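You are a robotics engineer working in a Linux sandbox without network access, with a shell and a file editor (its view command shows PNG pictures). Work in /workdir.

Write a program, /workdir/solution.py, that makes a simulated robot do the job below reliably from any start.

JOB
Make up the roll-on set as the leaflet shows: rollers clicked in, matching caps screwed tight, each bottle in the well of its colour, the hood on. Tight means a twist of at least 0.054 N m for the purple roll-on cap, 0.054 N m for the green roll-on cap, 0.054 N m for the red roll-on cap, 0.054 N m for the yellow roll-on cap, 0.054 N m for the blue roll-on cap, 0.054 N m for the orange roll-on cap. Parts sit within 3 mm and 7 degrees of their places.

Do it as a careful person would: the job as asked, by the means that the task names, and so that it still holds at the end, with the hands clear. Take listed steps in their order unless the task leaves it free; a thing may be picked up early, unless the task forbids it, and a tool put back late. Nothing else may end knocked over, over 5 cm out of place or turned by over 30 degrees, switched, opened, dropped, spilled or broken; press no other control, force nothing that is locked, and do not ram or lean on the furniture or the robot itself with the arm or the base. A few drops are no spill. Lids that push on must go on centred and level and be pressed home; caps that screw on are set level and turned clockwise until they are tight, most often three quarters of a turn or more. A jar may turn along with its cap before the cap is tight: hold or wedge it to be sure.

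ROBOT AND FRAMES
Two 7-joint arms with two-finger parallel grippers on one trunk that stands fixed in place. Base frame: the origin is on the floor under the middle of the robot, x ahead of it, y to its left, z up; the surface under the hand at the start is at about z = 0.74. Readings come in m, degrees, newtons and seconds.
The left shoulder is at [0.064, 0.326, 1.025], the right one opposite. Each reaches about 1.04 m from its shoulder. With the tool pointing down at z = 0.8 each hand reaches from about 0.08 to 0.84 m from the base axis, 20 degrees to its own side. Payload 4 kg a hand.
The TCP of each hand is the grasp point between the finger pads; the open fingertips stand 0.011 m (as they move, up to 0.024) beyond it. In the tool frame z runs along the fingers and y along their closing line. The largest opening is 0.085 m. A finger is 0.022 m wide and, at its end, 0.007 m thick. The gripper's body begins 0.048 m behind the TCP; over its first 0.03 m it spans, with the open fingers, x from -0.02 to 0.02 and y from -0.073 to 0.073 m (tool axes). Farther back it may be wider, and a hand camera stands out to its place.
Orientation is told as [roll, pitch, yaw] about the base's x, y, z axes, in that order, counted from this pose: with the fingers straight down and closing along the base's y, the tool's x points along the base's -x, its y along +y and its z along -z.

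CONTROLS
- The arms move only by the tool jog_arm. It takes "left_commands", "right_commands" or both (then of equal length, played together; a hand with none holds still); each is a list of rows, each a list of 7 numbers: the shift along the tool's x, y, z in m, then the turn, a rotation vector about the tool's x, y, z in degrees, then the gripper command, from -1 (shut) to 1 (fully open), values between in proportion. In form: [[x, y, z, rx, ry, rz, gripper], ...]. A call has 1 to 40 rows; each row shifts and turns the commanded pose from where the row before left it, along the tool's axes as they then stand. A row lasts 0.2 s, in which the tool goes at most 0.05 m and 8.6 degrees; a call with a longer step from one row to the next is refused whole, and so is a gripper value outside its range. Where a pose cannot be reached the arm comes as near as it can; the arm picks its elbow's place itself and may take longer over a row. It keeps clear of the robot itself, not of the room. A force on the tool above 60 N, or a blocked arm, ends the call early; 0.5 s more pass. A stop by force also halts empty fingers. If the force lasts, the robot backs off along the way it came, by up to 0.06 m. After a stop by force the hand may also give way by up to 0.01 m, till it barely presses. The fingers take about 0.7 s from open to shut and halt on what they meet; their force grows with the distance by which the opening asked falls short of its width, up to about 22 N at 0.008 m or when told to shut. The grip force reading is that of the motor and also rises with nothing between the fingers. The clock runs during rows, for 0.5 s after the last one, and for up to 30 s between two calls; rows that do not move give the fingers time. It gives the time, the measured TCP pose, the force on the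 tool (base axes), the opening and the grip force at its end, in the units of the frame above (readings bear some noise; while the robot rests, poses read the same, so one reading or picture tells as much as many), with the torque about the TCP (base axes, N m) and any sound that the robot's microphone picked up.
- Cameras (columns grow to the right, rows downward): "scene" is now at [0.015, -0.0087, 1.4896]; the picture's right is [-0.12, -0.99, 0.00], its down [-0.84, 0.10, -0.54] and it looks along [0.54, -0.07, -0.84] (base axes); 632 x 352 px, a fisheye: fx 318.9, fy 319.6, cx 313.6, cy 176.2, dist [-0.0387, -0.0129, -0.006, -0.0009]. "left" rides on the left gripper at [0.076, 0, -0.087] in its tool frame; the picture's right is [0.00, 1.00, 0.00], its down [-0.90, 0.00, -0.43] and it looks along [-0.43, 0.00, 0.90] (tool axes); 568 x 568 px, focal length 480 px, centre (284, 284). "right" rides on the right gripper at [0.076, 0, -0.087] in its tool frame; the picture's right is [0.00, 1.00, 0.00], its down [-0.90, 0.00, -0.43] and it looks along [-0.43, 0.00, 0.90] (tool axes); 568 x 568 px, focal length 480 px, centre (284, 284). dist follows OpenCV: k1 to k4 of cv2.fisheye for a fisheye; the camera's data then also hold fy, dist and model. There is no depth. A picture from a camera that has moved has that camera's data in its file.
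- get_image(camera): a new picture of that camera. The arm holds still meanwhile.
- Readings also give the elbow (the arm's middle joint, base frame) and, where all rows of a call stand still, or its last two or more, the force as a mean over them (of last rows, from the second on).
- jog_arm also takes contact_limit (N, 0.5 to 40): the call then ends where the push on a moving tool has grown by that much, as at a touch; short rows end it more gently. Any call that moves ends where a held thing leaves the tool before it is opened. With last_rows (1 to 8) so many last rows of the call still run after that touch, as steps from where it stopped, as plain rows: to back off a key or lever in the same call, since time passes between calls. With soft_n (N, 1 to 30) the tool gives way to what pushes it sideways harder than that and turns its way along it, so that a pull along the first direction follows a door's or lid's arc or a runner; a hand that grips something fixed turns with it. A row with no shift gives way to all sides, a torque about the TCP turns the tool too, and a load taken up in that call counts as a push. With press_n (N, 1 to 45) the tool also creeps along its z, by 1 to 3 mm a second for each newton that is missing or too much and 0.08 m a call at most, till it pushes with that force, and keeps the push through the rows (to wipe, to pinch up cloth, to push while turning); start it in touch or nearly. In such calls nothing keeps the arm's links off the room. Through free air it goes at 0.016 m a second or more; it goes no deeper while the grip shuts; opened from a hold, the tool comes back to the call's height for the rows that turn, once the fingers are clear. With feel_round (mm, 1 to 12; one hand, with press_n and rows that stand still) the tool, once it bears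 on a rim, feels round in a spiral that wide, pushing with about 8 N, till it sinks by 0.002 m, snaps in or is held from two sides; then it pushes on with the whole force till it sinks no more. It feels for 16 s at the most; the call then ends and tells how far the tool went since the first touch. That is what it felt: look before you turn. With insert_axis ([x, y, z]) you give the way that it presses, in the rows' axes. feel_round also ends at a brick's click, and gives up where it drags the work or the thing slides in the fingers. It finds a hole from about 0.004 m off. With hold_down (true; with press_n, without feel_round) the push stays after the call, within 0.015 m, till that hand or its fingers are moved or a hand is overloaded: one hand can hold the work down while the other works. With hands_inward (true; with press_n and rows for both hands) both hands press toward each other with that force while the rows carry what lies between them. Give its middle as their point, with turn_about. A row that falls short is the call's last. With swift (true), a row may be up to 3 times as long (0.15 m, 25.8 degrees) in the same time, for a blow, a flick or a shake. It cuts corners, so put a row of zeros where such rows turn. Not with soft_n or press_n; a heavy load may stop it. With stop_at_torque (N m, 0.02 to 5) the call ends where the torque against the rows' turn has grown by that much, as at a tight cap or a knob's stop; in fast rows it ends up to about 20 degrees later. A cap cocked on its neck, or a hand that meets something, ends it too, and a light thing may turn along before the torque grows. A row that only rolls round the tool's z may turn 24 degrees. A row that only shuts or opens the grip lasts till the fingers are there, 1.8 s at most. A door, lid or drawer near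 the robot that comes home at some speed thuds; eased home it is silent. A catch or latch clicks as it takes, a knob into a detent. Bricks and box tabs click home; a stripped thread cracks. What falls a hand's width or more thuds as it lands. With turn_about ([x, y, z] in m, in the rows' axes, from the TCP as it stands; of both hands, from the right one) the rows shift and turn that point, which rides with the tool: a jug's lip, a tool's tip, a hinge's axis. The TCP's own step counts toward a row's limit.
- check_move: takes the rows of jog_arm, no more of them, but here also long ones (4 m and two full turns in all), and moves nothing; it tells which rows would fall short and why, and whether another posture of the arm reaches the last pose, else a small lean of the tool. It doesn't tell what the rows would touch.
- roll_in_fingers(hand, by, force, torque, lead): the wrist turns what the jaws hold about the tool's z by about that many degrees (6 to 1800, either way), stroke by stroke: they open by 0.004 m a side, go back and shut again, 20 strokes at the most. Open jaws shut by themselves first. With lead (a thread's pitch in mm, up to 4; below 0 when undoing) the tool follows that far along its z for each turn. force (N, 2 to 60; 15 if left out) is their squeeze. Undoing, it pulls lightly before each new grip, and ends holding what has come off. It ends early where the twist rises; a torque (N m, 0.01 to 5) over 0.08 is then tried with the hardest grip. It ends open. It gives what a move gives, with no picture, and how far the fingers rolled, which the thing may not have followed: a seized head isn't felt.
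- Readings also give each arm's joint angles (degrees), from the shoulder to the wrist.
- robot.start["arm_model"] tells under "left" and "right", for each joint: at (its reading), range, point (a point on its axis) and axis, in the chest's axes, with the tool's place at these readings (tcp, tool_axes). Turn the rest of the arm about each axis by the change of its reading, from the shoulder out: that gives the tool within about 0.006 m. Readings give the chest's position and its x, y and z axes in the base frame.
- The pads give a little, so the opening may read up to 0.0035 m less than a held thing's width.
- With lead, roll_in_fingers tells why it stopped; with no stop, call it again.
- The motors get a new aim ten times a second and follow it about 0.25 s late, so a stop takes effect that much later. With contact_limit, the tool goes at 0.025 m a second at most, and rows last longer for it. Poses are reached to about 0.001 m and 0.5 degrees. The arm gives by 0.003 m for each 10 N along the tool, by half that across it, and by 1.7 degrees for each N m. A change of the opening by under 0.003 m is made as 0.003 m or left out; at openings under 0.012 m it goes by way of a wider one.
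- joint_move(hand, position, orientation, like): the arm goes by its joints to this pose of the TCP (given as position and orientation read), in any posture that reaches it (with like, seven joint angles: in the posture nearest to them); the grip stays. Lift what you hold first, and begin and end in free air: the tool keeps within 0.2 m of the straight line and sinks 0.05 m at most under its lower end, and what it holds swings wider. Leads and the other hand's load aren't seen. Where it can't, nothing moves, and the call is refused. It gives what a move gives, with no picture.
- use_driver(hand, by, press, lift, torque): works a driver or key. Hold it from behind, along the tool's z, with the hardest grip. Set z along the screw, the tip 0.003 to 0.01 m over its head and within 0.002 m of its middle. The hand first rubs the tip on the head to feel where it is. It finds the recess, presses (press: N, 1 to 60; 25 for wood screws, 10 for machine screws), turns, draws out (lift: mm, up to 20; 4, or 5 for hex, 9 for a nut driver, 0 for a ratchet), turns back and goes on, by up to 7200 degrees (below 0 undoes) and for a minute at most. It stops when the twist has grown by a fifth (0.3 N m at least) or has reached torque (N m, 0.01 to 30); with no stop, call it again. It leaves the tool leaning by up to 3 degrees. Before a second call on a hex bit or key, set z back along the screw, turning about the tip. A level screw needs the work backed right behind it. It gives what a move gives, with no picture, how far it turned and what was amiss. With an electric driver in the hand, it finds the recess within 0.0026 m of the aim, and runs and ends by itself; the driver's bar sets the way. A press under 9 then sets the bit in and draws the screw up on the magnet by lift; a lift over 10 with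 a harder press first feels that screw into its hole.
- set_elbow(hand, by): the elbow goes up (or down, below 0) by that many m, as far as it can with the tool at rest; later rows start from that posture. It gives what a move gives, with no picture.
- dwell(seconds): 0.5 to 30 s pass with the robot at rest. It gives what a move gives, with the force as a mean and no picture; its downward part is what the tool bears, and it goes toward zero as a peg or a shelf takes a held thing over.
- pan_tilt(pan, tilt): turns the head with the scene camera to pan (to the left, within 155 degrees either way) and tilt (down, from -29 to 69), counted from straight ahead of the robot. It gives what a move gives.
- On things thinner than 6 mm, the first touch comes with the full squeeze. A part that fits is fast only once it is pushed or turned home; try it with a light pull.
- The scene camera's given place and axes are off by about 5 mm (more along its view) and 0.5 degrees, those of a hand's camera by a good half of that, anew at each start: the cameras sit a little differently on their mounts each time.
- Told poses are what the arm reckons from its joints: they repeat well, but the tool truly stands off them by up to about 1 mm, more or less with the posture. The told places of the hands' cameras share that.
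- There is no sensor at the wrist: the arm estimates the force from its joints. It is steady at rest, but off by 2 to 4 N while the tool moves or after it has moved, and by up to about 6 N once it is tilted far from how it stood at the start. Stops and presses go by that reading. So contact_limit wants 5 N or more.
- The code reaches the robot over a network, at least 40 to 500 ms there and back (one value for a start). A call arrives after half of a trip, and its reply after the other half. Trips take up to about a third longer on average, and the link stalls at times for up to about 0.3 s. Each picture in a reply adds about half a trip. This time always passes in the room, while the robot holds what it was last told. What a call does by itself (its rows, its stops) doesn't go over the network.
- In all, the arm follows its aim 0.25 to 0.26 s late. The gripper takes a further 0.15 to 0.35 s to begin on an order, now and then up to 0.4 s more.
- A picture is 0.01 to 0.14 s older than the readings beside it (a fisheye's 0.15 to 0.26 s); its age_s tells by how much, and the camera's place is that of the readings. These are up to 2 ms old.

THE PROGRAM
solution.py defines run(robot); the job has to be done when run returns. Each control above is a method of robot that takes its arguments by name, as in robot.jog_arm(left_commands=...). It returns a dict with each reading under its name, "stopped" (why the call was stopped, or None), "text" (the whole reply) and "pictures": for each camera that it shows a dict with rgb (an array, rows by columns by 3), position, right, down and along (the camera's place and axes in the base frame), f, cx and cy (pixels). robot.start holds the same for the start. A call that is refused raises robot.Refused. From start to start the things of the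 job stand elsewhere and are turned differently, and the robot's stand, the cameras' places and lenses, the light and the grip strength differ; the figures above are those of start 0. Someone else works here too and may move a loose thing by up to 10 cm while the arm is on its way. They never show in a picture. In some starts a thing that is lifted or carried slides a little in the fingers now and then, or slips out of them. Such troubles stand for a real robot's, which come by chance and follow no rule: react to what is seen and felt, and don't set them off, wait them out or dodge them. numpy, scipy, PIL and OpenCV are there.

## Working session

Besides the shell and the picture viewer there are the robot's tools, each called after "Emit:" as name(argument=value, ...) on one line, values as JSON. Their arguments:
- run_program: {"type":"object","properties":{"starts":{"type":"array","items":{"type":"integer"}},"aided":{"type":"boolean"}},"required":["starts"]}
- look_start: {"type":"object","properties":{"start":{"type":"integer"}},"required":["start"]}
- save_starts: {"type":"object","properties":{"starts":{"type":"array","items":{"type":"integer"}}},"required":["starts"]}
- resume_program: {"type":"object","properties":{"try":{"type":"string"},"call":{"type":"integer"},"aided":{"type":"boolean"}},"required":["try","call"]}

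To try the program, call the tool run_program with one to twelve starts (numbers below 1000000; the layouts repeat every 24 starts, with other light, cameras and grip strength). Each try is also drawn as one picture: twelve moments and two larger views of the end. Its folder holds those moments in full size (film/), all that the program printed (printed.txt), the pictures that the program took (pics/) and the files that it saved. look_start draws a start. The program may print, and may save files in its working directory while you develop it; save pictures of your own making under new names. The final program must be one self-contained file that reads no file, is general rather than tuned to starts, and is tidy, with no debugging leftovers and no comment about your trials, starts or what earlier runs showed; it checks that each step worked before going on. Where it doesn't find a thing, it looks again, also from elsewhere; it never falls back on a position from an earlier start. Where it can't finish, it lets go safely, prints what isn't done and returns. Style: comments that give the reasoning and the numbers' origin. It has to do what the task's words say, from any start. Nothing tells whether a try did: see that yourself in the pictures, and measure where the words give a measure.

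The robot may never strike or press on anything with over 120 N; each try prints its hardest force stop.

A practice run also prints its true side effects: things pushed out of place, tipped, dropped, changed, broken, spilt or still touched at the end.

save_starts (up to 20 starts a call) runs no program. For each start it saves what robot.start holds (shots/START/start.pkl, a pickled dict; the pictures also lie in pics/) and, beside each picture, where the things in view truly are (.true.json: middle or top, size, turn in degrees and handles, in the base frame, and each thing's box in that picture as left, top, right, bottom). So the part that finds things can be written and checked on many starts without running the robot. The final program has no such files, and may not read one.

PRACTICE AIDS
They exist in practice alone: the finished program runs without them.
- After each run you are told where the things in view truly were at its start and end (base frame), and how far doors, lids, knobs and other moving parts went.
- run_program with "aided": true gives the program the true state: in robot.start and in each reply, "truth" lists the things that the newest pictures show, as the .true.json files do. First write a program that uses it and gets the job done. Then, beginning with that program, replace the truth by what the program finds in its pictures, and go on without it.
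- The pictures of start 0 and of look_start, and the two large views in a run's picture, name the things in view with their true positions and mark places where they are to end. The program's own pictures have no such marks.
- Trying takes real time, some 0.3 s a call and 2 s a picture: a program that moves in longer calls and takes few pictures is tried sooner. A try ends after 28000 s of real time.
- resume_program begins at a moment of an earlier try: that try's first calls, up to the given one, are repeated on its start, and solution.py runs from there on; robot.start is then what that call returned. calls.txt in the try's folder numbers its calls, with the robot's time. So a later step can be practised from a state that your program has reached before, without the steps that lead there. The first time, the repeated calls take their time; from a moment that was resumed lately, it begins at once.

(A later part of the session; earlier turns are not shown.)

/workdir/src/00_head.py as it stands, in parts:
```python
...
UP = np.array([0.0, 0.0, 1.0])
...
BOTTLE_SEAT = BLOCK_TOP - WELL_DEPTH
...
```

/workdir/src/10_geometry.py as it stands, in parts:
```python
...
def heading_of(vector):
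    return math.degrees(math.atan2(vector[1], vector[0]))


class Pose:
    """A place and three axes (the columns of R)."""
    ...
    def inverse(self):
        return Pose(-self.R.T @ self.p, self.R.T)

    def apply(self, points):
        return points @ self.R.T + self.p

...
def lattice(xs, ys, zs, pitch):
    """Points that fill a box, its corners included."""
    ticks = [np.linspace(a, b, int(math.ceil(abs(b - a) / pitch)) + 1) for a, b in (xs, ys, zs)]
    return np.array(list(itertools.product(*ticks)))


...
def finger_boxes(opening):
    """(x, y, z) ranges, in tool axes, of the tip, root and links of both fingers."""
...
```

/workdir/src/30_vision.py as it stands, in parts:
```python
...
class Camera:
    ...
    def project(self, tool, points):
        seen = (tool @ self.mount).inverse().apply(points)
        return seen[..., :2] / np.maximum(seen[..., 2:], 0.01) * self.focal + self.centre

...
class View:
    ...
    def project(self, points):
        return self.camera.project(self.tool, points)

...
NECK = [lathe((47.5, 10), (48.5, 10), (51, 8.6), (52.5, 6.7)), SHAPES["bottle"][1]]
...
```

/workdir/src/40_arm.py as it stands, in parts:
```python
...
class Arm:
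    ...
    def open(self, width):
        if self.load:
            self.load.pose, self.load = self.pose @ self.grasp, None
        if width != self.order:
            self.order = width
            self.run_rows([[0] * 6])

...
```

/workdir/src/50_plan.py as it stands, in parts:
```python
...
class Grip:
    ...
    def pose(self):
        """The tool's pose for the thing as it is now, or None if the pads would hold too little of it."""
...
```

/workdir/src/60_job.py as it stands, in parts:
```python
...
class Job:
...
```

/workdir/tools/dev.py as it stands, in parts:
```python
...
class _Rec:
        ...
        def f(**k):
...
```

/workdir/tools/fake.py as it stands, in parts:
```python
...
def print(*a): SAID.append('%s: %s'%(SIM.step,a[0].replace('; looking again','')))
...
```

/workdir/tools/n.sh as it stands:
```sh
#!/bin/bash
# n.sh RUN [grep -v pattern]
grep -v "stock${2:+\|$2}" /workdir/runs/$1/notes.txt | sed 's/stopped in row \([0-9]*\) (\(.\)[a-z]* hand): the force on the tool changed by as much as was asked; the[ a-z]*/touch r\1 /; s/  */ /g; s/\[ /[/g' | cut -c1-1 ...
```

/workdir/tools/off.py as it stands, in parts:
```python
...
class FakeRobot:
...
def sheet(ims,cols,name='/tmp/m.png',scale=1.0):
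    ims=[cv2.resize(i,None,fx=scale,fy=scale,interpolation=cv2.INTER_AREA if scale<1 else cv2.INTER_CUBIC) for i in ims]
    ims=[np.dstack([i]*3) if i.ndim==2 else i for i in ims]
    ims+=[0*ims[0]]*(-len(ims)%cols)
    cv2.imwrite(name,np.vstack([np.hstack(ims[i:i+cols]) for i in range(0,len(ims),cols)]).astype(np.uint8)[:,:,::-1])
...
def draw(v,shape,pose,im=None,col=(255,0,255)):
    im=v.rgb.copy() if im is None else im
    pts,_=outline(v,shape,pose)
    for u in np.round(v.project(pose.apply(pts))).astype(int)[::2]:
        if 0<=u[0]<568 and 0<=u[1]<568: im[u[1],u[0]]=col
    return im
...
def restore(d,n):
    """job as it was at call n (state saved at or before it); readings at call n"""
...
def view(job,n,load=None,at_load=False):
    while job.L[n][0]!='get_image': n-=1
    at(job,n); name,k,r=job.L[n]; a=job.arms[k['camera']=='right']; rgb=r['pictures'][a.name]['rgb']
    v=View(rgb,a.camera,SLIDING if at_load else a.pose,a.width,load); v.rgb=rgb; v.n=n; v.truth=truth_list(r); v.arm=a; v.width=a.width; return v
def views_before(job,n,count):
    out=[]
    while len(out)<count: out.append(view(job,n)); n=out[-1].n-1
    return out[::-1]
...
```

```bash
cd /workdir; for s in 1 6; do ls -la runs/022_start$s | head -12; tail -5 runs/022_start$s/printed.txt; cat runs/022_start$s/notes.txt | cut -c1-200; tail -3 runs/022_start$s/calls.txt | cut -c1-200; done; free -m; du -sh runs; df -h /workdir | tail -1
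```

```text
total 24092
drwxr-xr-x  4 agent agent     4096 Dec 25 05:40 .
drwxr-xr-x 59 agent agent     4096 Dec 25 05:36 ..
-rw-r--r--  1 agent agent     1480 Jan  1  1970 calls.txt
drwxr-xr-x  2 agent agent     4096 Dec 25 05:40 film
-rw-r--r--  1 agent agent  1316579 Jan  1  1970 film.png
-rw-r--r--  1 agent agent 23219110 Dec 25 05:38 log.pkl
-rw-r--r--  1 agent agent      112 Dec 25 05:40 notes.txt
drwxr-xr-x  2 agent agent     4096 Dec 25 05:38 pics
-rw-r--r--  1 agent agent        0 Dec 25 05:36 printed.txt
-rw-r--r--  1 agent agent   100422 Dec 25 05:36 solution.py
survey   (call 0, t=0, real 0, cpu 0)
  missed []
  lead 0.00
  lead -0.09
  lead -0.06
  lead 0.00
  lead 0.00
72 153.6 s joint_move
73 155.0 s jog_arm
74 155.4 s get_image
total 24052
drwxr-xr-x  4 agent agent     4096 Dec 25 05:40 .
drwxr-xr-x 59 agent agent     4096 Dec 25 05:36 ..
-rw-r--r--  1 agent agent     1476 Jan  1  1970 calls.txt
drwxr-xr-x  2 agent agent     4096 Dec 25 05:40 film
-rw-r--r--  1 agent agent  1275001 Jan  1  1970 film.png
-rw-r--r--  1 agent agent 23218923 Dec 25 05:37 log.pkl
-rw-r--r--  1 agent agent      100 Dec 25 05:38 notes.txt
drwxr-xr-x  2 agent agent     4096 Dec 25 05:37 pics
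-rw-r--r--  1 agent agent        0 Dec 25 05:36 printed.txt
-rw-r--r--  1 agent agent   100422 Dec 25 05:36 solution.py
survey   (call 0, t=0, real 0, cpu 1)
  missed []
  lead 0.15
  lead -0.18
  lead -0.11
  lead 0.13
72 130.1 s joint_move
73 131.2 s jog_arm
74 131.3 s get_image
               total        used        free      shared  buff/cache   available
Mem:            3984         363        3300          13         552        3621
Swap:              0           0           0
7.5G	runs
/dev/vda        252G  9.1G   73G  12% /
```

```bash
cd /workdir; for s in 2 3 4 8 9 11; do echo "== $s"; grep -B0 '!!\|^survey' runs/022_start$s/notes.txt | cut -c1-110; tail -1 runs/022_start$s/notes.txt | cut -c1-100; done
```

```text
== 2
survey   (call 0, t=0, real 0, cpu 1)
--
  !! [362] the fingers did not get the roller
--
survey   (call 367, t=762, real 884, cpu 86)
--
  !! [666] joint_move was refused: it found no way there; nothing moved
  !! [668] joint_move was refused: it found no way there; nothing moved
--
  !! [1110] the green cap does not come tight
--
survey   (call 1118, t=2261, real 2473, cpu 154)
  lowered [1438] [ 0.1 -0.5  0.5]
== 3
survey   (call 0, t=0, real 0, cpu 0)
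--
  !! [146] the purple bottle is nowhere to be seen
--
survey   (call 151, t=354, real 444, cpu 75)
  lowered [1340] [ 0.1 -0.   0. ]
== 4
survey   (call 0, t=0, real 0, cpu 1)
--
  !! [190] the block does not go in
--
survey   (call 203, t=477, real 620, cpu 74)
--
  !! [536] joint_move was refused: it found no way there; nothing moved
--
  !! [730] the fingers did not get the roller
--
survey   (call 736, t=1451, real 1579, cpu 139)
--
  !! [1174] joint_move was refused: it found no way there; nothing moved
  lowered [1532] [ 0.9 -0.2 -0.5]
== 8
survey   (call 0, t=0, real 0, cpu 0)
--
  !! [463] the roller does not go in
--
survey   (call 475, t=851, real 1016, cpu 90)
--
  !! [617] the roller does not go in
--
survey   (call 629, t=1104, real 1266, cpu 109)
--
  !! [823] the roller does not go in
--
survey   (call 835, t=1460, real 1617, cpu 135)
--
  !! [1031] the roller does not go in
--
survey   (call 1043, t=1812, real 1952, cpu 165)
--
  !! [1233] the blue roller did not snap in
--
survey   (call 1241, t=2141, real 2250, cpu 190)
--
  !! [1325] the blue roller did not snap in
--
survey   (call 1333, t=2305, real 2397, cpu 209)
--
  !! [1417] the blue roller did not snap in
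--
survey   (call 1425, t=2484, real 2539, cpu 231)
--
  !! [1512] the blue roller did not snap in
--
survey   (call 1520, t=2665, real 2696, cpu 249)
--
  !! [1605] the blue roller did not snap in
--
survey   (call 1613, t=2835, real 2829, cpu 268)
--
  !! [1699] the blue roller did not snap in
  > not done: fit the hood
== 9
survey   (call 0, t=0, real 0, cpu 1)
--
  !! [663] joint_move was refused: it found no way there; nothing moved
  !! [665] joint_move was refused: it found no way there; nothing moved
--
  !! [684] the roller is not where it was
--
survey   (call 687, t=1332, real 1498, cpu 147)
--
  !! [1352] the set is not where it was
--
survey   (call 1362, t=2886, real 3240, cpu 197)
--
  !! [1447] the hood is not where it was
--
survey   (call 1450, t=3053, real 3343, cpu 215)
--
  !! [1521] no hand can bring the hood to its place
--
survey   (call 1524, t=3184, real 3430, cpu 229)
--
  !! [1668] the hood does not go in
--
survey   (call 1679, t=3494, real 3617, cpu 240)
--
  !! [1761] the hood is not where it was
--
survey   (call 1764, t=3631, real 3697, cpu 252)
  lowered [1870] [0.2 0.1 0.3]
== 11
survey   (call 0, t=0, real 0, cpu 0)
--
  !! [170] the green bottle is nowhere to be seen
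--
survey   (call 175, t=387, real 502, cpu 75)
--
  !! [416] joint_move was refused: it found no way there; nothing moved
--
  !! [563] joint_move was refused: it found no way there; nothing moved
--
  !! [939] joint_move was refused: it found no way there; nothing moved
  lowered [1238] [ 0.4  0.4 -0.2]
```

```bash
cd /workdir; dmesg 2>/dev/null | grep -i "oom\|killed" | tail -4 | cut -c1-200; tools/n.sh 022_start8 "table\|inhand" | sed -n '/^fit roller purple/,$p' | head -120
```

```text
fit roller purple (call 343, t=648, real 782, cpu 84)
 plan roller (0.533,-0.091) left (0, -3, 0) cost 0.0
 locate [350] roller contrast 0.52 err [0. -0.3 0.4] tilt 90
 [357 jog_arm] touch r5 =0.7651 F=[0.0, -1.5, 1.1] 
 [358 jog_arm] touch r5 =0.7650 F=[0.3, -1.1, 1.4] 
 align [370] moved [1.9 -0.6] yaw 0.00 contrast 0.73 err [1.8 0.4 0. ] tilt 0
 [377 jog_arm] touch r9 =0.8333 F=[-0.8, -1.4, 0.3] 
 lowered [377] [-0.6 -0.1 1.6]
press roller purple (call 379, t=699, real 838, cpu 87)
 [387 jog_arm] touch r19 ['heard: snap'] z=0.8420 F=[-1.0, -2.5, 0.2] 
fit roller green (call 389, t=715, real 853, cpu 87)
 plan roller (0.602,-0.204) right (0, 0, 0) cost 1.4
 locate [401] roller contrast 0.49 err [1.6 -0.7 0.5] tilt 90
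 [408 jog_arm] touch r6 =0.7652 F=[1.4, 0.4, -0.6] 
 [409 jog_arm] touch r4 =0.7650 F=[1.0, -0.7, -0.7] 
 align [421] moved [2.6 -1.8] yaw 0.00 contrast 0.56 err [4.1 -1.3 0. ] tilt 0
 [429 jog_arm] touch r6 =0.8397 F=[2.8, 0.6, 2.9] 
 [430 jog_arm] touch r5 =0.8395 F=[3.1, 0.5, 3.5] 
 [435 jog_arm] touch r6 =0.8397 F=[2.5, 1.9, 3.8] 
 [436 jog_arm] touch r5 =0.8397 F=[4.2, 1.6, 2.6] 
 [441 jog_arm] touch r5 =0.8397 F=[2.3, 1.2, 3.8] 
 [442 jog_arm] touch r5 =0.8396 F=[3.0, 2.1, 4.4] 
 [447 jog_arm] touch r6 =0.8397 F=[2.7, 1.7, 3.1] 
 [448 jog_arm] touch r5 =0.8397 F=[2.9, 0.4, 3.9] 
 [453 jog_arm] touch r5 =0.8397 F=[3.4, 0.1, 3.5] 
 [454 jog_arm] touch r5 =0.8397 F=[3.9, 0.2, 3.0] 
 [460 jog_arm] touch r6 =0.8399 F=[2.8, 0.8, 2.5] 
 [461 jog_arm] touch r5 =0.8399 F=[3.0, -0.2, 3.0] 
 !! [463] the roller does not go in
 > the roller does not go in; looking again
 [469 jog_arm] touch r12 =0.7662 F=[0.8, -0.1, 0.3] 
survey (call 475, t=851, real 1016, cpu 90)
 missed []
 lead 0.19
 lead -0.09
 lead 0.06
 lead -0.11
 lead 0.00
fit roller green (call 549, t=966, real 1131, cpu 108)
 plan roller (0.603,-0.204) right (0, 0, 0) cost 3.7
 locate [555] roller contrast 0.49 err [1.4 -1. -0.2] tilt 90
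 [563 jog_arm] touch r5 =0.7650 F=[2.0, -0.7, -0.1] 
 [564 jog_arm] touch r4 =0.7650 F=[2.0, -0.5, 0.3] 
 align [576] moved [2.3 -1. ] yaw 0.00 contrast 0.53 err [3.7 -1.1 -0. ] tilt 0
 [583 jog_arm] touch r7 =0.8390 F=[3.5, 0.5, 3.7] 
 [584 jog_arm] touch r5 =0.8386 F=[3.0, -0.4, 3.8] 
 [590 jog_arm] touch r7 =0.8389 F=[3.0, 0.6, 3.1] 
 [591 jog_arm] touch r6 =0.8389 F=[2.9, 0.2, 3.4] 
 [596 jog_arm] touch r6 =0.8389 F=[4.3, -0.6, 1.7] 
 [597 jog_arm] touch r6 =0.8388 F=[3.8, -0.7, 2.7] 
 [602 jog_arm] touch r6 =0.8392 F=[3.5, 1.0, 3.3] 
 [603 jog_arm] touch r5 =0.8388 F=[2.9, 0.1, 2.7] 
 [608 jog_arm] touch r6 =0.8391 F=[3.2, 0.3, 3.1] 
 [609 jog_arm] touch r5 =0.8389 F=[3.7, 0.9, 2.6] 
 [614 jog_arm] touch r6 =0.8388 F=[2.2, 0.0, 2.2] 
 [615 jog_arm] touch r5 =0.8389 F=[3.2, 1.0, 2.2] 
 !! [617] the roller does not go in
 > the roller does not go in; looking again
survey (call 629, t=1104, real 1266, cpu 109)
 missed []
 lead 0.00
 lead 0.09
 lead -0.12
 lead 1.05
fit roller green (call 702, t=1222, real 1376, cpu 129)
 plan roller (0.425,-0.099) left (0, -7, 0) cost 2.1
 locate [712] roller contrast 0.42 err [0.8 -0.8 0.2] tilt 90
 [719 jog_arm] touch r5 =0.7655 F=[-0.2, -2.3, 1.0] 
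 [720 jog_arm] touch r4 =0.7655 F=[-0.2, -2.1, 1.7] 
 align [731] moved [0.6 1.5] yaw 0.00 contrast 0.65 err [1.5 -0.1 -0. ] tilt 0
 lowered [738] [0.6 -0.6 1.4]
press roller green (call 740, t=1308, real 1456, cpu 131)
 [748 jog_arm] touch r20 ['heard: snap'] z=0.8421 F=[-1.2, -2.3, 0.9] 
fit roller red (call 750, t=1323, real 1474, cpu 132)
 plan roller (0.604,-0.203) right (0, 0, 0) cost 2.0
 locate [762] roller contrast 0.48 err [2.1 -0.1 0.6] tilt 90
 [769 jog_arm] touch r4 =0.7651 F=[0.3, -1.4, 0.2] 
 [770 jog_arm] touch r4 =0.7651 F=[0.4, -1.2, -0.4] 
 align [782] moved [2.4 -2.8] yaw 0.00 contrast 0.48 err [3.7 -1.7 -0. ] tilt 0
 [790 jog_arm] touch r6 =0.8394 F=[2.4, 0.9, 4.3] 
 [791 jog_arm] touch r6 =0.8393 F=[3.0, 1.1, 4.3] 
 [796 jog_arm] touch r5 =0.8396 F=[2.0, 0.9, 4.4] 
 [797 jog_arm] touch r5 =0.8396 F=[2.2, 0.8, 4.5] 
 [802 jog_arm] touch r5 =0.8395 F=[2.6, 1.5, 3.8] 
 [803 jog_arm] touch r5 =0.8394 F=[1.6, 1.3, 3.9] 
 [808 jog_arm] touch r5 =0.8395 F=[2.5, 1.3, 3.1] 
 [809 jog_arm] touch r5 =0.8395 F=[2.8, 2.2, 3.0] 
 [814 jog_arm] touch r5 =0.8393 F=[2.7, 1.2, 3.7] 
 [815 jog_arm] touch r6 =0.8396 F=[3.4, 1.0, 3.0] 
 [820 jog_arm] touch r6 =0.8395 F=[4.3, 0.5, 3.7] 
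 [821 jog_arm] touch r5 =0.8395 F=[3.0, 1.2, 4.5] 
 !! [823] the roller does not go in
 > the roller does not go in; looking again
survey (call 835, t=1460, real 1617, cpu 135)
 missed []
 lead 0.02
 lead 0.00
 lead -0.16
 lead -0.03
 lead 0.00
 lead -0.15
 lead 0.00
 lead 0.00
fit roller red (call 907, t=1567, real 1719, cpu 159)
 plan roller (0.574,-0.136) left (0, -3, 0) cost 0.8
 locate [918] roller contrast 0.52 err [0.9 0.2 0.6] tilt 90
 [926 jog_arm] touch r6 =0.7651 F=[0.3, -0.9, 2.7] 
 [927 jog_arm] touch r6 =0.7652 F=[0.0, -0.4, 2.8] 
 align [939] moved [1.5 -0.6] yaw 0.00 contrast 0.68 err [2.4 0.1 -0. ] tilt 0
 [946 jog_arm] touch r9 =0.8342 F=[-0.1, -2.0, -0.2] 
 lowered [946] [0.3 -0.6 2.6]
press roller red (call 948, t=1661, real 1796, cpu 163)
 [956 jog_arm] touch r19 ['heard: snap'] z=0.8421 F=[-0.2, -1.2, 1.3] 
fit roller yellow (call 958, t=1677, real 1811, cpu 163)
 plan roller (0.604,-0.203) right (0, 0, 0) cost 2.2
 locate [970] roller contrast 0.47 err [2.1 -0.2 0.4] tilt 90
 [977 jog_arm] touch r5 =0.7649 F=[1.8, -1.1, 0.2] 
 [978 jog_arm] touch r5 =0.7649 F=[1.7, -1.0, 0.4] 
 align [990] moved [1.8 -0.9] yaw 0.00 contrast 0.53 err [4.9 -1.7 -0. ] tilt 0
 [997 jog_arm] touch r6 =0.8390 F=[2.8, 0.2, 3.2] 
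```

```bash
cd /workdir; tools/n.sh 022_start8 "table" | sed -n '/^fit roller blue/,$p' | head -24; for d in runs/02[12]_start*; do echo -n "$d: "; awk '/plan/{h=$0~/left/?"L":"R"; k=$0~/roller/?"r":$0~/cap/?"c":""} /^tighten/{k=""} /align/{if(k!=""){s=$0; sub(/.*err \[ */,"",s); sub(/\].*/,"",s); split(s,a," "); printf "%s%.1f,%.1f ",h,a[1],a[2]}}' $d/notes.txt; echo; done
```

```text
fit roller blue (call 1176, t=2027, real 2152, cpu 185)
 plan roller (0.730,-0.128) right (0, -7, 0) cost 0.3
 locate [1186] roller contrast 0.49 err [1.3 -0.8 3.5] tilt 90
fit roller blue (call 1186, t=2045, real 2166, cpu 186)
 plan roller (0.729,-0.128) right (45, 0, 0) cost 0.0
 locate [1192] roller contrast 0.20 err [2.5 0.9 3.1] tilt 90
 align [1206] moved [-3.3 1.7] yaw 0.00 contrast 0.64 err [0.5 0.9 -0. ] tilt 0
 inhand [1208] w=0.0116 c0 -0.20 c 0.08 shift [4. 0. -1.8] spin 8.2 | err [1.3 -0.1 2.3] tilt 90
 [1213 jog_arm] touch r7 =0.8501 F=[0.9, -0.5, -0.4] 
 lowered [1213] [0.2 0.3 5.4]
press roller blue (call 1215, t=2088, real 2203, cpu 189)
 [1229 jog_arm] touch r18 =0.8429 F=[1.3, 0.0, 4.9] 
 [1231 jog_arm] touch r23 =0.8427 F=[0.5, -0.8, 6.4] 
 !! [1233] the blue roller did not snap in
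 > the blue roller did not snap in; looking again
survey (call 1241, t=2141, real 2250, cpu 190)
 missed []
 lead 0.00
 lead 0.52
 lead -0.14
 lead 0.00
 lead -0.15
 lead 0.08
press roller blue (call 1312, t=2241, real 2349, cpu 208)
runs/021_start0: 
runs/021_start10: R-1.1,1.1 R-1.3,0.1 R-1.0,0.9 R-1.2,1.2 L1.6,0.0 L1.1,0.5 
runs/021_start2: R-0.2,-0.7 L1.5,-0.1 R-0.1,-0.7 R0.2,-0.9 R1.3,-0.9 R0.2,-0.3 R0.0,-0.1 L1.6,-0.7 R0.5,0.1 R0.3,-0.5 R-1.2,0.0 R0.4,-0.8 
runs/021_start5: L-0.9,0.8 L0.5,-0.1 L0.2,-0.0 R0.7,-0.4 R-0.1,-0.0 R0.3,-0.1 L0.2,0.2 L0.0,0.6 L-0.1,0.3 R0.6,-0.3 R1.1,-0.4 L0.2,0.3 
runs/021_start6: R-1.5,-0.5 R-0.3,-0.8 R-0.2,-0.5 R-0.5,0.3 R-0.3,0.2 R-0.4,-0.0 R-0.6,-0.7 L-1.8,-0.4 L-1.6,-0.4 R-1.4,-0.7 R-0.8,-0.0 R-0.5,-0.0 R-0.4,-0.8 R-0.5,-0.6 R-0.4,-0.5 
runs/021_start9: R-0.2,0.5 R0.4,0.1 L-0.3,0.1 R0.2,0.3 
runs/022_start1: 
runs/022_start11: R-0.4,-0.1 R0.3,0.8 R-0.6,-0.2 R-0.4,0.3 R0.9,0.7 R0.5,-0.1 R0.3,-0.1 L-0.4,-0.0 L0.1,0.6 R0.2,0.8 R-0.8,0.1 L-0.1,0.1 
runs/022_start2: L1.1,-0.4 L1.2,-0.2 R0.6,-0.3 R1.2,-0.4 R1.5,0.1 R0.8,0.2 R-1.4,0.2 L1.6,-0.1 R0.2,-0.4 R-0.8,0.1 R-0.1,-0.7 R-0.4,-0.6 
runs/022_start3: R-0.1,-0.1 R-0.1,-0.5 R-0.2,-0.1 R-0.1,0.1 R-0.2,0.0 R-0.5,-0.4 R0.2,0.3 R-0.4,-0.2 R-1.0,0.4 R-0.3,-0.4 R-0.6,0.5 L0.5,-0.2 
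runs/022_start4: R0.6,-0.6 R0.5,-0.4 R-0.1,0.1 R0.6,-0.6 R1.0,-0.7 R0.6,-0.1 R-0.0,0.0 R-0.8,0.1 R-0.0,0.2 R-0.4,0.1 L0.7,0.6 L0.1,0.5 
runs/022_start6: 
runs/022_start8: L1.8,0.4 R4.1,-1.3 R3.7,-1.1 L1.5,-0.1 R3.7,-1.7 L2.4,0.1 R4.9,-1.7 R4.0,-1.0 R0.5,0.9 
runs/022_start9: R0.8,-0.7 R0.1,-0.8 L-0.5,-0.2 R-0.7,0.1 L-0.7,0.0 L-0.6,-0.6 R-0.6,0.7 R-0.7,0.6 L-0.0,0.2 R0.2,0.7 R-0.7,-0.1 L0.1,-0.1 
```

```bash
cd /workdir; cat > /tmp/v8.py <<'E'
exec(open('/workdir/tools/off.py').read())
job=restore('022_start8',389); ims=[]
for n,col in ((421,'green'),(990,'yellow')):
    for v in views_before(job,n,2):
        T=[x for x in v.truth if col in x['name'] and 'bottle' in x['name']]
        c=np.array(T[0]['centre']); pose=Pose([*c[:2],BOTTLE_SEAT]); u=v.project(pose.apply(UP*0.055)).astype(int)
        print(v.n,v.tool.p,v.tool.R[:,2],c,u)
        im=draw(v,NECK,pose); im=cv2.copyMakeBorder(im,100,100,100,100,0); ims.append(im[u[1]:u[1]+200,u[0]:u[0]+200])
job=restore('022_start8',1176)
for n in (1186,1192):
    for v in views_before(job,n,2):
        u=v.project(np.array([0.728,-0.127,0.746])).astype(int); im=cv2.copyMakeBorder(v.rgb,100,100,100,100,0); ims.append(im[u[1]:u[1]+200,u[0]:u[0]+200])
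sheet(ims,4,scale=1.6)
E
python /tmp/v8.py
```

```text
419 [0.6069 0.1203 0.8183] [ 0.9954 -0.0958 -0.0011] [0.695 0.076 0.788] [369 281]
421 [0.5996 0.0503 0.8179] [ 0.9956 -0.0941  0.0017] [0.695 0.076 0.788] [201 280]
988 [0.6014 0.0504 0.8178] [ 0.9959 -0.0906 -0.0012] [0.688 0.008 0.788] [367 281]
990 [ 0.5944 -0.0185  0.818 ] [ 0.9959 -0.0906  0.    ] [0.688 0.008 0.788] [199 281]
```

View /tmp/m.png

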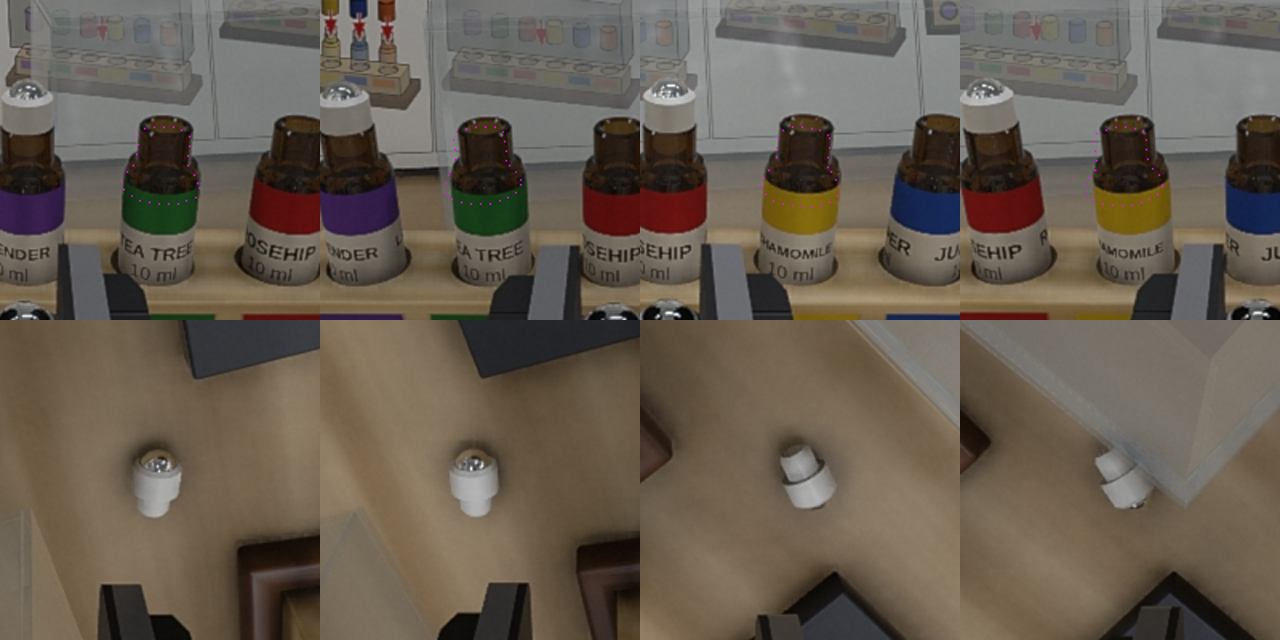

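```bash
cd /workdir; grep "inhand\|table\|plan" runs/022_start8/notes.txt | sed -n '/plan roller/,$p' | cut -c1-130 | head -30; for s in 2 3 4 9 11; do awk '/plan/{k=$0~/roller/} /inhand/{if(k) printf "%s/%s%s%s%s ", $5,$7,$9,$10,$11}' runs/022_start$s/notes.txt; echo; done
```

```text
  plan roller (0.533,-0.091) left (0, -3, 0) cost 0.0
  table [358] 0.6 (vision -0.3)
  inhand [373] w=0.0127 c0 -0.12 c 0.09 shift [-4.2  0.  -3.4] spin 16.6 | err [0.2 0.1 0.2] tilt 0
  plan roller (0.602,-0.204) right (0, 0, 0) cost 1.4
  table [409] 1.0 (vision -0.1)
  inhand [424] w=0.0127 c0 -0.17 c 0.11 shift [-3.8  0.  -3.9] spin 7.6 | err [ 1.8 -1.4  1.9] tilt 0
  plan roller (0.603,-0.204) right (0, 0, 0) cost 3.7
  table [564] 1.0 (vision 0.2)
  inhand [579] w=0.0123 c0 -0.18 c 0.09 shift [-3.1  0.  -3.9] spin 7.7 | err [ 0.9 -1.5  1.2] tilt 0
  plan roller (0.425,-0.099) left (0, -7, 0) cost 2.1
  table [720] 0.5 (vision -0.4)
  inhand [733] w=0.0123 c0 0.05 c 0.12 shift [-4.2 -0.   2.4] spin 12.6 | err [1.2 0.7 0.7] tilt 0
  plan roller (0.604,-0.203) right (0, 0, 0) cost 2.0
  table [770] 1.1 (vision -0.1)
  inhand [785] w=0.0123 c0 -0.16 c 0.11 shift [-3.9  0.  -3.3] spin 7.6 | err [ 0.6 -1.1  1.8] tilt 0
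  plan roller (0.574,-0.136) left (0, -3, 0) cost 0.8
  table [927] 0.8 (vision -0.1)
  inhand [942] w=0.0123 c0 0.06 c 0.12 shift [-0.9  0.  -2.5] spin 3.9 | err [0.8 0.1 1.4] tilt 0
  plan roller (0.604,-0.203) right (0, 0, 0) cost 2.2
  table [978] 0.9 (vision -0.3)
  inhand [993] w=0.0123 c0 -0.14 c 0.12 shift [-3.8  0.  -3.9] spin 2.3 | err [ 0.5 -1.1  2.1] tilt 0
  plan roller (0.603,-0.203) right (0, -3, 0) cost 3.2
  table [1131] 1.2 (vision -0.1)
  inhand [1146] w=0.0123 c0 -0.04 c 0.11 shift [-4.2  0.  -4.2] spin 9.5 | err [ 1.6 -1.5  2. ] tilt 0
  plan roller (0.730,-0.128) right (0, -7, 0) cost 0.3
  plan roller (0.729,-0.128) right (45, 0, 0) cost 0.0
  inhand [1208] w=0.0116 c0 -0.20 c 0.08 shift [ 4.   0.  -1.8] spin 8.2 | err [ 1.3 -0.1  2.3] tilt 90
-0.10/0.13[-4.0.-4.1] 0.12/0.12[-3.2-0.0.4] 0.03/0.19[-0.0.-2.] 0.20/0.21[1.10. 0.05/0.15[1.0. -0.04/0.14[0.90. 
0.08/0.04[-0.50.-3.5] 0.10/0.10[-1.3-0.2.6] 0.05/0.03[-1.90.-0.6] 0.03/0.04[-1.80.-2.6] -0.11/0.08[-3.60.-0.4] -0.09/0.10[-4.6-0.1.5] 
0.03/0.18[-2.-0.1.2] 0.11/0.07[-4.1-0.1.9] 0.10/0.07[-1.30.-2.5] 0.12/0.15[-2.5-0.3.9] 0.15/0.20[-1.4-0.1.6] 0.16/0.22[-1.8-0.2.6] 
0.49/0.52[-2.5-0.3.2] 0.53/0.53[1.90. 0.46/0.50[-3.3-0.3.6] 0.55/0.56[0.20. 0.38/0.56[-3.6-0.3.7] 0.26/0.52[0.60. 
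0.10/0.11[-1.1-0.1.4] 0.10/0.07[-4.1-0.1.3] 0.06/0.06[-0.40.-3. 0.05/0.06[-1.60.-1.8] -0.06/0.12[-3.80.-3.9] 0.05/0.11[-2.30.-0.2] 
```

```bash
cd /workdir; cat > /tmp/cal.py <<'E'
import sys; ds=sys.argv[1:]
exec(open('/workdir/tools/off.py').read())
for d in ds:
    job=restore(d,0); L=job.L; told=Job(FakeRobot(L[0][2])); k0=min(int(f.split('state')[1][:-4]) for f in glob.glob(f'/workdir/runs/{d}/state*.pkl'))
    ns=[i for i,l in enumerate(L[:k0+1]) if l[0]=='get_image'][21:]
    for a,t in zip(job.arms,told.arms):
        m=t.camera.mount.inverse()@a.camera.mount
        V=[view(job,n) for n in ns if L[n][1]['camera']==a.name]
        print(d,a.name,'shift',(1000*m.p).round(1),'rot',Rotation.from_matrix(m.R).as_rotvec(degrees=True).round(2),'f',round(a.camera.focal,1),[(round(heading_of(v.tool.R[:,0])),round(math.degrees(math.asin(v.tool.R[2,0])))) for v in V])
E
python /tmp/cal.py 022_start8 022_start2 022_start3 022_start4 022_start9 022_start11 021_start10 021_start6
```

```text
022_start8 left shift [ 0.4 -2.2  0.3] rot [-0.18  0.06 -0.01] f 480.4 [(-94, 0), (-3, 0), (87, 0), (176, 0)]
022_start8 right shift [ 0.6 -2.4 -2.8] rot [-0.28 -0.14  0.03] f 480.4 [(-93, 0), (-3, 0), (87, 0), (177, 0)]
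022_start2 left shift [ 3.  -0.1  1.4] rot [-0.07 -0.22  0.04] f 480.4 [(-91, 0), (-1, 0), (88, 0), (179, 0)]
022_start2 right shift [-0.1  0.7  3.3] rot [-0.17 -0.05 -0.15] f 480.4 [(-92, 0), (-1, 0), (88, 0), (179, 0)]
022_start3 left shift [ 0.6 -4.5  3.6] rot [-0.1  -0.21 -0.  ] f 480.4 [(-88, 0), (2, 0), (93, 0), (-177, 0)]
022_start3 right shift [-1.  -1.3  3.5] rot [-0.16  0.27  0.02] f 480.4 [(-88, 0), (3, 0), (92, 0), (-177, 0)]
022_start4 left shift [ 4.   0.7 -3.8] rot [-0.19  0.12 -0.  ] f 480.4 [(-178, 0), (-88, 0), (3, 0), (92, 0)]
022_start4 right shift [-0.4 -2.   1.6] rot [ 0.16 -0.18 -0.04] f 480.4 [(-178, 0), (-88, 0), (2, 0), (92, 0)]
022_start9 left shift [ 0.5 -2.2 -2.4] rot [ 0.03  0.11 -0.02] f 480.4 [(-4, 0), (86, 0), (176, 0), (-95, 0)]
022_start9 right shift [-2.  -0.7 -2.3] rot [ 0.18 -0.04 -0.01] f 480.4 [(-3, 0), (87, 0), (177, 0), (-94, 0)]
022_start11 left shift [ 0.8  1.2 -3.2] rot [-0.11  0.07  0.  ] f 480.4 [(-97, 12), (-7, 12)]
022_start11 right shift [1.  1.9 3.5] rot [-0.21  0.18  0.02] f 480.4 [(-97, 0), (-7, 0), (83, 0), (173, 0)]
021_start10 left shift [ 2.6 -1.2  3.1] rot [-0.24 -0.21 -0.01] f 480.4 [(-90, 0), (0, 0), (90, 0), (-180, 0)]
021_start10 right shift [-0.4  0.2  3. ] rot [ 0.14 -0.16  0.02] f 480.4 [(-90, 0), (0, 0), (90, 0), (-180, 0)]
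021_start6 left shift [ 1.9  0.9 -8.5] rot [ 0.16 -0.2  -0.22] f 480.4 [(-155, 0), (-65, 0), (25, 0), (115, 0)]
021_start6 right shift [-1.6 -0.7 -1.2] rot [0.03 0.12 0.03] f 480.4 [(-155, 0), (-65, 0), (25, 0), (115, 0)]
```

```bash
cd /workdir; cat > /tmp/fv.py <<'E'
exec(open('/workdir/tools/off.py').read())
ims=[]
for d in ('022_start8','022_start3'):
    job=restore(d,0); ns=[i for i,l in enumerate(job.L) if l[0]=='get_image']
    for n in (ns[0],ns[10]):
        v=view(job,n); im=cv2.resize(v.rgb[330:568],None,fx=1.2,fy=1.2,interpolation=cv2.INTER_CUBIC); im=np.clip(im*1.8,0,255).astype(np.uint8); print(v.width)
        for b in (finger_boxes(v.width)[0],finger_boxes(v.width)[4]):
            for u in v.camera.project(Pose([0,0,0]),lattice(*b,1.0)): cv2.circle(im,tuple((((u+0.5)-[0,330])*1.2).astype(int)),1,(255,0,255),-1)
        ims.append(im)
sheet(ims,2)
E
python /tmp/fv.py; for s in 2 3 4 9 11; do awk '/plan/{h=$0~/left/?"L":"R"} /table/{printf "%s%s/%s ",h,$3,$5}' runs/022_start$s/notes.txt; echo; done
```

```text
0.0851
0.0851
0.0852
0.0852
R-0.1/0.3) L1.0/0.9) L0.9/-0.0) R-0.1/0.2) R-0.2/0.6) R-0.3/0.2) R-0.3/0.0) R-0.1/0.4) R-0.0/-0.2) L0.7/0.5) R-0.0/0.4) R-0.0/-0.1) R0.1/0.6) R0.1/-0.4) 
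R-0.3/-0.2) R-0.2/-0.1) R-0.1/-0.2) R-0.1/-0.3) R-0.1/-0.1) R-0.1/2.2) R-0.0/0.0) R-0.2/0.3) R0.1/-0.1) R-0.1/0.1) R-0.2/0.2) R-0.3/-0.5) R-0.2/-0.5) R0.0/-0.1) L0.1/0.2) 
R-0.4/0.4) R-0.3/0.1) R-0.3/0.5) R-0.4/0.4) R-0.1/0.5) R-0.8/0.0) R-0.5/0.1) R-0.1/-0.2) L-0.0/-0.4) R-0.1/0.0) R-0.2/-0.4) R-0.3/0.1) L-0.2/-0.5) L0.3/-0.1) 
R0.1/0.1) R0.3/0.7) L0.0/0.0) R-0.1/0.7) R0.3/0.5) L0.0/-0.1) R0.2/0.3) L0.1/0.9) R0.1/1.0) R0.3/0.9) L0.1/0.3) R0.2/0.3) R0.4/0.4) L-0.0/0.3) 
R-0.1/-0.5) R0.4/0.4) R-0.1/0.1) R-0.1/0.1) R0.0/-0.1) R-0.0/-0.0) R-0.0/0.3) L-0.4/-0.3) L-0.0/-0.3) R-0.1/0.1) R0.0/0.3) L-0.3/-0.1) 
```

View /tmp/m.png

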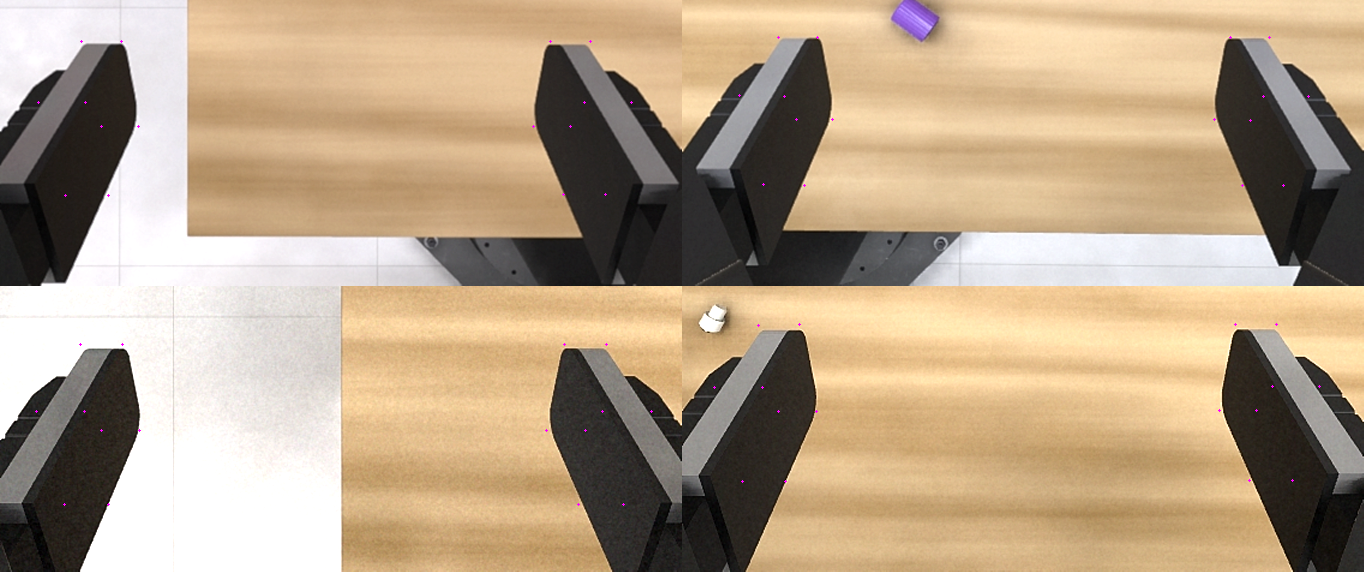

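```bash
cd /workdir; tools/n.sh 022_start4 "lead" | sed -n '/^fit block/,/^fit bottle purple/p' | head -40; echo; tools/n.sh 022_start9 "lead" | sed -n '/^fit hood/,$p' | head -70
```

```text
fit block None (call 102, t=251, real 395, cpu 72)
 locate [117] block contrast 0.71 err [-0.1 -0.6 1.2] yaw 0.2 tilt 0
 align [125] moved [1.3 0.5] yaw 0.33 contrast 0.65 err [0.9 -0.7 0. ] yaw -0.4 tilt 0
 plan block (0.395,-0.169) left (0, 0, 0) cost 0.0
 locate [131] block contrast 0.71 err [1.3 0.5 0.8] yaw 0.5 tilt 0
 inhand [149] w=0.0380 c0 0.07 c 0.55 shift [-0.5 -0. 5.7] spin 0.5 | err [0.3 -0.9 6.9] yaw 0.5 tilt 0
 [153 jog_arm] touch r6 =0.7901 F=[-1.0, 0.7, 0.4] 
 [154 jog_arm] touch r4 =0.7901 F=[-0.3, 0.2, -0.2] 
 [161 jog_arm] touch r6 =0.7899 F=[0.5, 1.4, 0.5] 
 [162 jog_arm] touch r5 =0.7899 F=[0.3, 1.7, 1.5] 
 [167 jog_arm] touch r4 =0.7970 F=[-0.5, 0.7, 0.5] 
 [168 jog_arm] touch r4 =0.7972 F=[0.1, 0.1, -0.5] 
 [173 jog_arm] touch r5 =0.7902 F=[0.2, 0.7, 0.5] 
 [174 jog_arm] touch r5 =0.7902 F=[0.0, 0.5, 0.7] 
 [179 jog_arm] touch r4 =0.7936 F=[-0.3, -0.6, 0.7] 
 [180 jog_arm] touch r4 =0.7936 F=[0.0, -0.2, 0.2] 
 [187 jog_arm] touch r6 =0.7897 F=[-0.7, 0.8, 0.7] 
 [188 jog_arm] touch r4 =0.7897 F=[-0.8, 1.0, 0.8] 
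 !! [190] the block does not go in
 > the block does not go in; looking again
 [196 jog_arm] touch r12 =0.7830 F=[0.3, -1.7, 0.4] 
 [197 jog_arm] touch r3 =0.7830 F=[0.0, -1.0, 0.5] 
survey (call 203, t=477, real 620, cpu 74)
 missed []
fit block None (call 276, t=600, real 754, cpu 105)
 locate [285] block contrast 0.71 err [0.1 0.3 1.4] yaw 0.1 tilt 0
 align [293] moved [1.1 1. ] yaw 0.40 contrast 0.66 err [1.2 -0.2 -0. ] yaw -0.1 tilt 0
 plan block (0.395,-0.170) left (0, 0, 0) cost 0.7
 locate [299] block contrast 0.72 err [1.3 1. 0.6] yaw 0.3 tilt 0
 inhand [316] w=0.0380 c0 0.53 c 0.54 shift [0.2 0. -0.4] spin 0.9 | err [0. -0.3 0.7] yaw -0.5 tilt 0
 [320 jog_arm] touch r9 =0.7844 F=[-1.0, 1.1, 0.4] 
 lowered [320] [-0.1 -0.7 0.6]
fit bottle purple (call 322, t=732, real 868, cpu 108)

fit hood None (call 1320, t=2809, real 3198, cpu 195)
 align [1332] moved [-5.5 -1.4] yaw 3.10 contrast 0.49 err [-0.3 -1. 0. ] yaw -0.3 tilt 0
 plan hood (0.361,0.159) right (0, 0, 0) cost 0.0
 locate [1338] hood contrast 0.48 err [0. -0.5 -9.2] yaw 0.4 tilt 0
 !! [1352] the set is not where it was
 > the set is not where it was; looking again
survey (call 1362, t=2886, real 3240, cpu 197)
 missed ['orange bottle']
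fit hood None (call 1435, t=3007, real 3321, cpu 214)
 align [1440] moved [0.6 1.5] yaw 0.07 contrast 0.39 err [1. 2.1 0. ] yaw -0.2 tilt 0
 plan hood (0.375,0.160) right (180, 0, 0) cost 0.8
 !! [1447] the hood is not where it was
 > the hood is not where it was; looking again
survey (call 1450, t=3053, real 3343, cpu 215)
 missed []
fit hood None (call 1521, t=3162, real 3418, cpu 228)
 !! [1521] no hand can bring the hood to its place
 > no hand can bring the hood to its place; looking again
survey (call 1524, t=3184, real 3430, cpu 229)
 missed []
fit hood None (call 1597, t=3303, real 3507, cpu 238)
 align [1602] moved [0.5 5.5] yaw -0.02 contrast 0.35 err [1. 6. 0.] yaw -0.3 tilt 0
 plan hood (0.361,0.159) right (0, 0, 0) cost 0.8
 locate [1608] hood contrast 0.48 err [0. -0.1 -9.1] yaw 0.0 tilt 0
 inhand [1625] w=0.0179 c0 0.79 c 0.87 shift [-0. 0. -1.2] spin -0.3 | err [0.1 1. -9.2] yaw 0.7 tilt 0
 [1633 jog_arm] touch r34 =0.8939 F=[1.1, -0.1, -1.1] 
 [1634 jog_arm] touch r4 =0.8939 F=[1.4, 0.1, -1.0] 
 [1639 jog_arm] touch r34 =0.8941 F=[0.2, 0.2, -0.6] 
 [1640 jog_arm] touch r4 =0.8941 F=[0.4, 0.2, -0.8] 
 [1645 jog_arm] touch r34 =0.8942 F=[-1.1, -0.8, -1.3] 
 [1646 jog_arm] touch r3 =0.8942 F=[-0.9, -1.1, -1.4] 
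 [1651 jog_arm] touch r34 =0.8939 F=[-0.3, -0.3, -1.2] 
 [1652 jog_arm] touch r4 =0.8939 F=[0.0, -0.1, -1.6] 
 [1657 jog_arm] touch r34 =0.8939 F=[0.5, -1.7, -1.7] 
 [1658 jog_arm] touch r4 =0.8939 F=[0.5, -2.0, -1.6] 
 [1665 jog_arm] touch r34 =0.8939 F=[0.4, -1.1, -1.7] 
 [1666 jog_arm] touch r4 =0.8938 F=[0.1, -0.6, -0.5] 
 !! [1668] the hood does not go in
 > the hood does not go in; looking again
survey (call 1679, t=3494, real 3617, cpu 240)
 missed []
fit hood None (call 1750, t=3592, real 3679, cpu 251)
 align [1755] moved [-0.5 0.3] yaw 0.07 contrast 0.45 err [-0.3 0.2 0. ] yaw -0.2 tilt 0
 plan hood (0.381,0.160) right (345, 0, 0) cost 0.7
 !! [1761] the hood is not where it was
 > the hood is not where it was; looking again
survey (call 1764, t=3631, real 3697, cpu 252)
 missed ['yellow bottle']
fit hood None (call 1835, t=3744, real 3766, cpu 266)
 align [1840] moved [0.5 1.4] yaw 0.05 contrast 0.41 err [1.2 0.9 0. ] yaw -0.2 tilt 0
 plan hood (0.361,0.159) right (285, 0, 0) cost 0.5
 locate [1846] hood contrast 0.35 err [-0.2 0.8 -8.9] yaw -0.2 tilt 0
 inhand [1862] w=0.0171 c0 0.18 c 0.34 shift [1.9 0. -2.8] spin -0.4 | err [0.9 0.6 -9.6] yaw 0.1 tilt 0
 [1870 jog_arm] touch r6 =0.8713 F=[-0.2, -1.8, -0.2] 
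 lowered [1870] [0.2 0.1 0.3]
```

```bash
cd /workdir; tools/n.sh 022_start2 "lead" | sed -n '/^tighten purple/,$p' | cut -c1-170 | head -62; for s in 3 4 11; do tools/n.sh 022_start$s "lead" | sed -n '/^fit hood/,$p'; done
```

```text
fit hood None (call 1297, t=2663, real 3073, cpu 178)
 align [1309] moved [-8.1 -1.7] yaw 5.42 contrast 0.65 err [0.2 -0.3 0. ] yaw 0.4 tilt 0
 plan hood (0.750,-0.080) right (90, 10, 0) cost 0.4
 locate [1315] hood contrast 0.76 err [0.5 -0.3 -9.1] yaw 0.0 tilt 0
 inhand [1331] w=0.0180 c0 0.30 c 0.50 shift [1.4 0. -1.3] spin -0.2 | err [-0.3 -0.3 -9.3] yaw 0.4 tilt 0
 [1339 jog_arm] touch r34 =0.8947 F=[1.0, 0.2, -0.7] 
 [1340 jog_arm] touch r15 =0.8727 F=[2.0, 0.3, -0.2] 
 lowered [1340] [0.1 -0. 0. ]
fit hood None (call 1480, t=3214, real 3488, cpu 208)
 align [1492] moved [-0.2 0.3] yaw 0.25 contrast 0.63 err [-0.4 -1.1 -0. ] yaw 0.4 tilt 0
 plan hood (0.400,0.240) right (120, 0, 0) cost 0.0
 locate [1498] hood contrast 0.73 err [0. 0.5 -9.8] yaw -0.5 tilt 0
 inhand [1514] w=0.0179 c0 0.46 c 0.68 shift [1.8 0. -3. ] spin -0.8 | err [1. 0.2 -10.5] yaw 0.2 tilt 0
 [1521 jog_arm] touch r35 =0.8939 F=[0.6, 1.0, 0.1] 
 [1522 jog_arm] touch r4 =0.8938 F=[0.9, 1.5, -2.1] 
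 [1532 jog_arm] touch r5 =0.8711 F=[-1.2, 2.1, -0.9] 
 lowered [1532] [0.9 -0.2 -0.5]
fit hood None (call 1194, t=2389, real 2922, cpu 151)
 align [1206] moved [0.7 0.2] yaw -0.39 contrast 0.80 err [0.5 0.3 -0. ] yaw -0.4 tilt 0
 plan hood (0.762,-0.135) right (90, 10, 0) cost 0.4
 locate [1212] hood contrast 0.79 err [0.6 -0.4 -9.1] yaw -0.5 tilt 0
 inhand [1229] w=0.0181 c0 0.38 c 0.34 shift [0.4 0. -1.5] spin 1.5 | err [0.3 0.5 -9. ] yaw 0.8 tilt 0
 [1237 jog_arm] touch r34 =0.8959 F=[-0.3, -0.8, -0.9] 
 [1238 jog_arm] touch r15 =0.8735 F=[-0.5, -0.8, 0.2] 
 lowered [1238] [0.4 0.4 -0.2]
```

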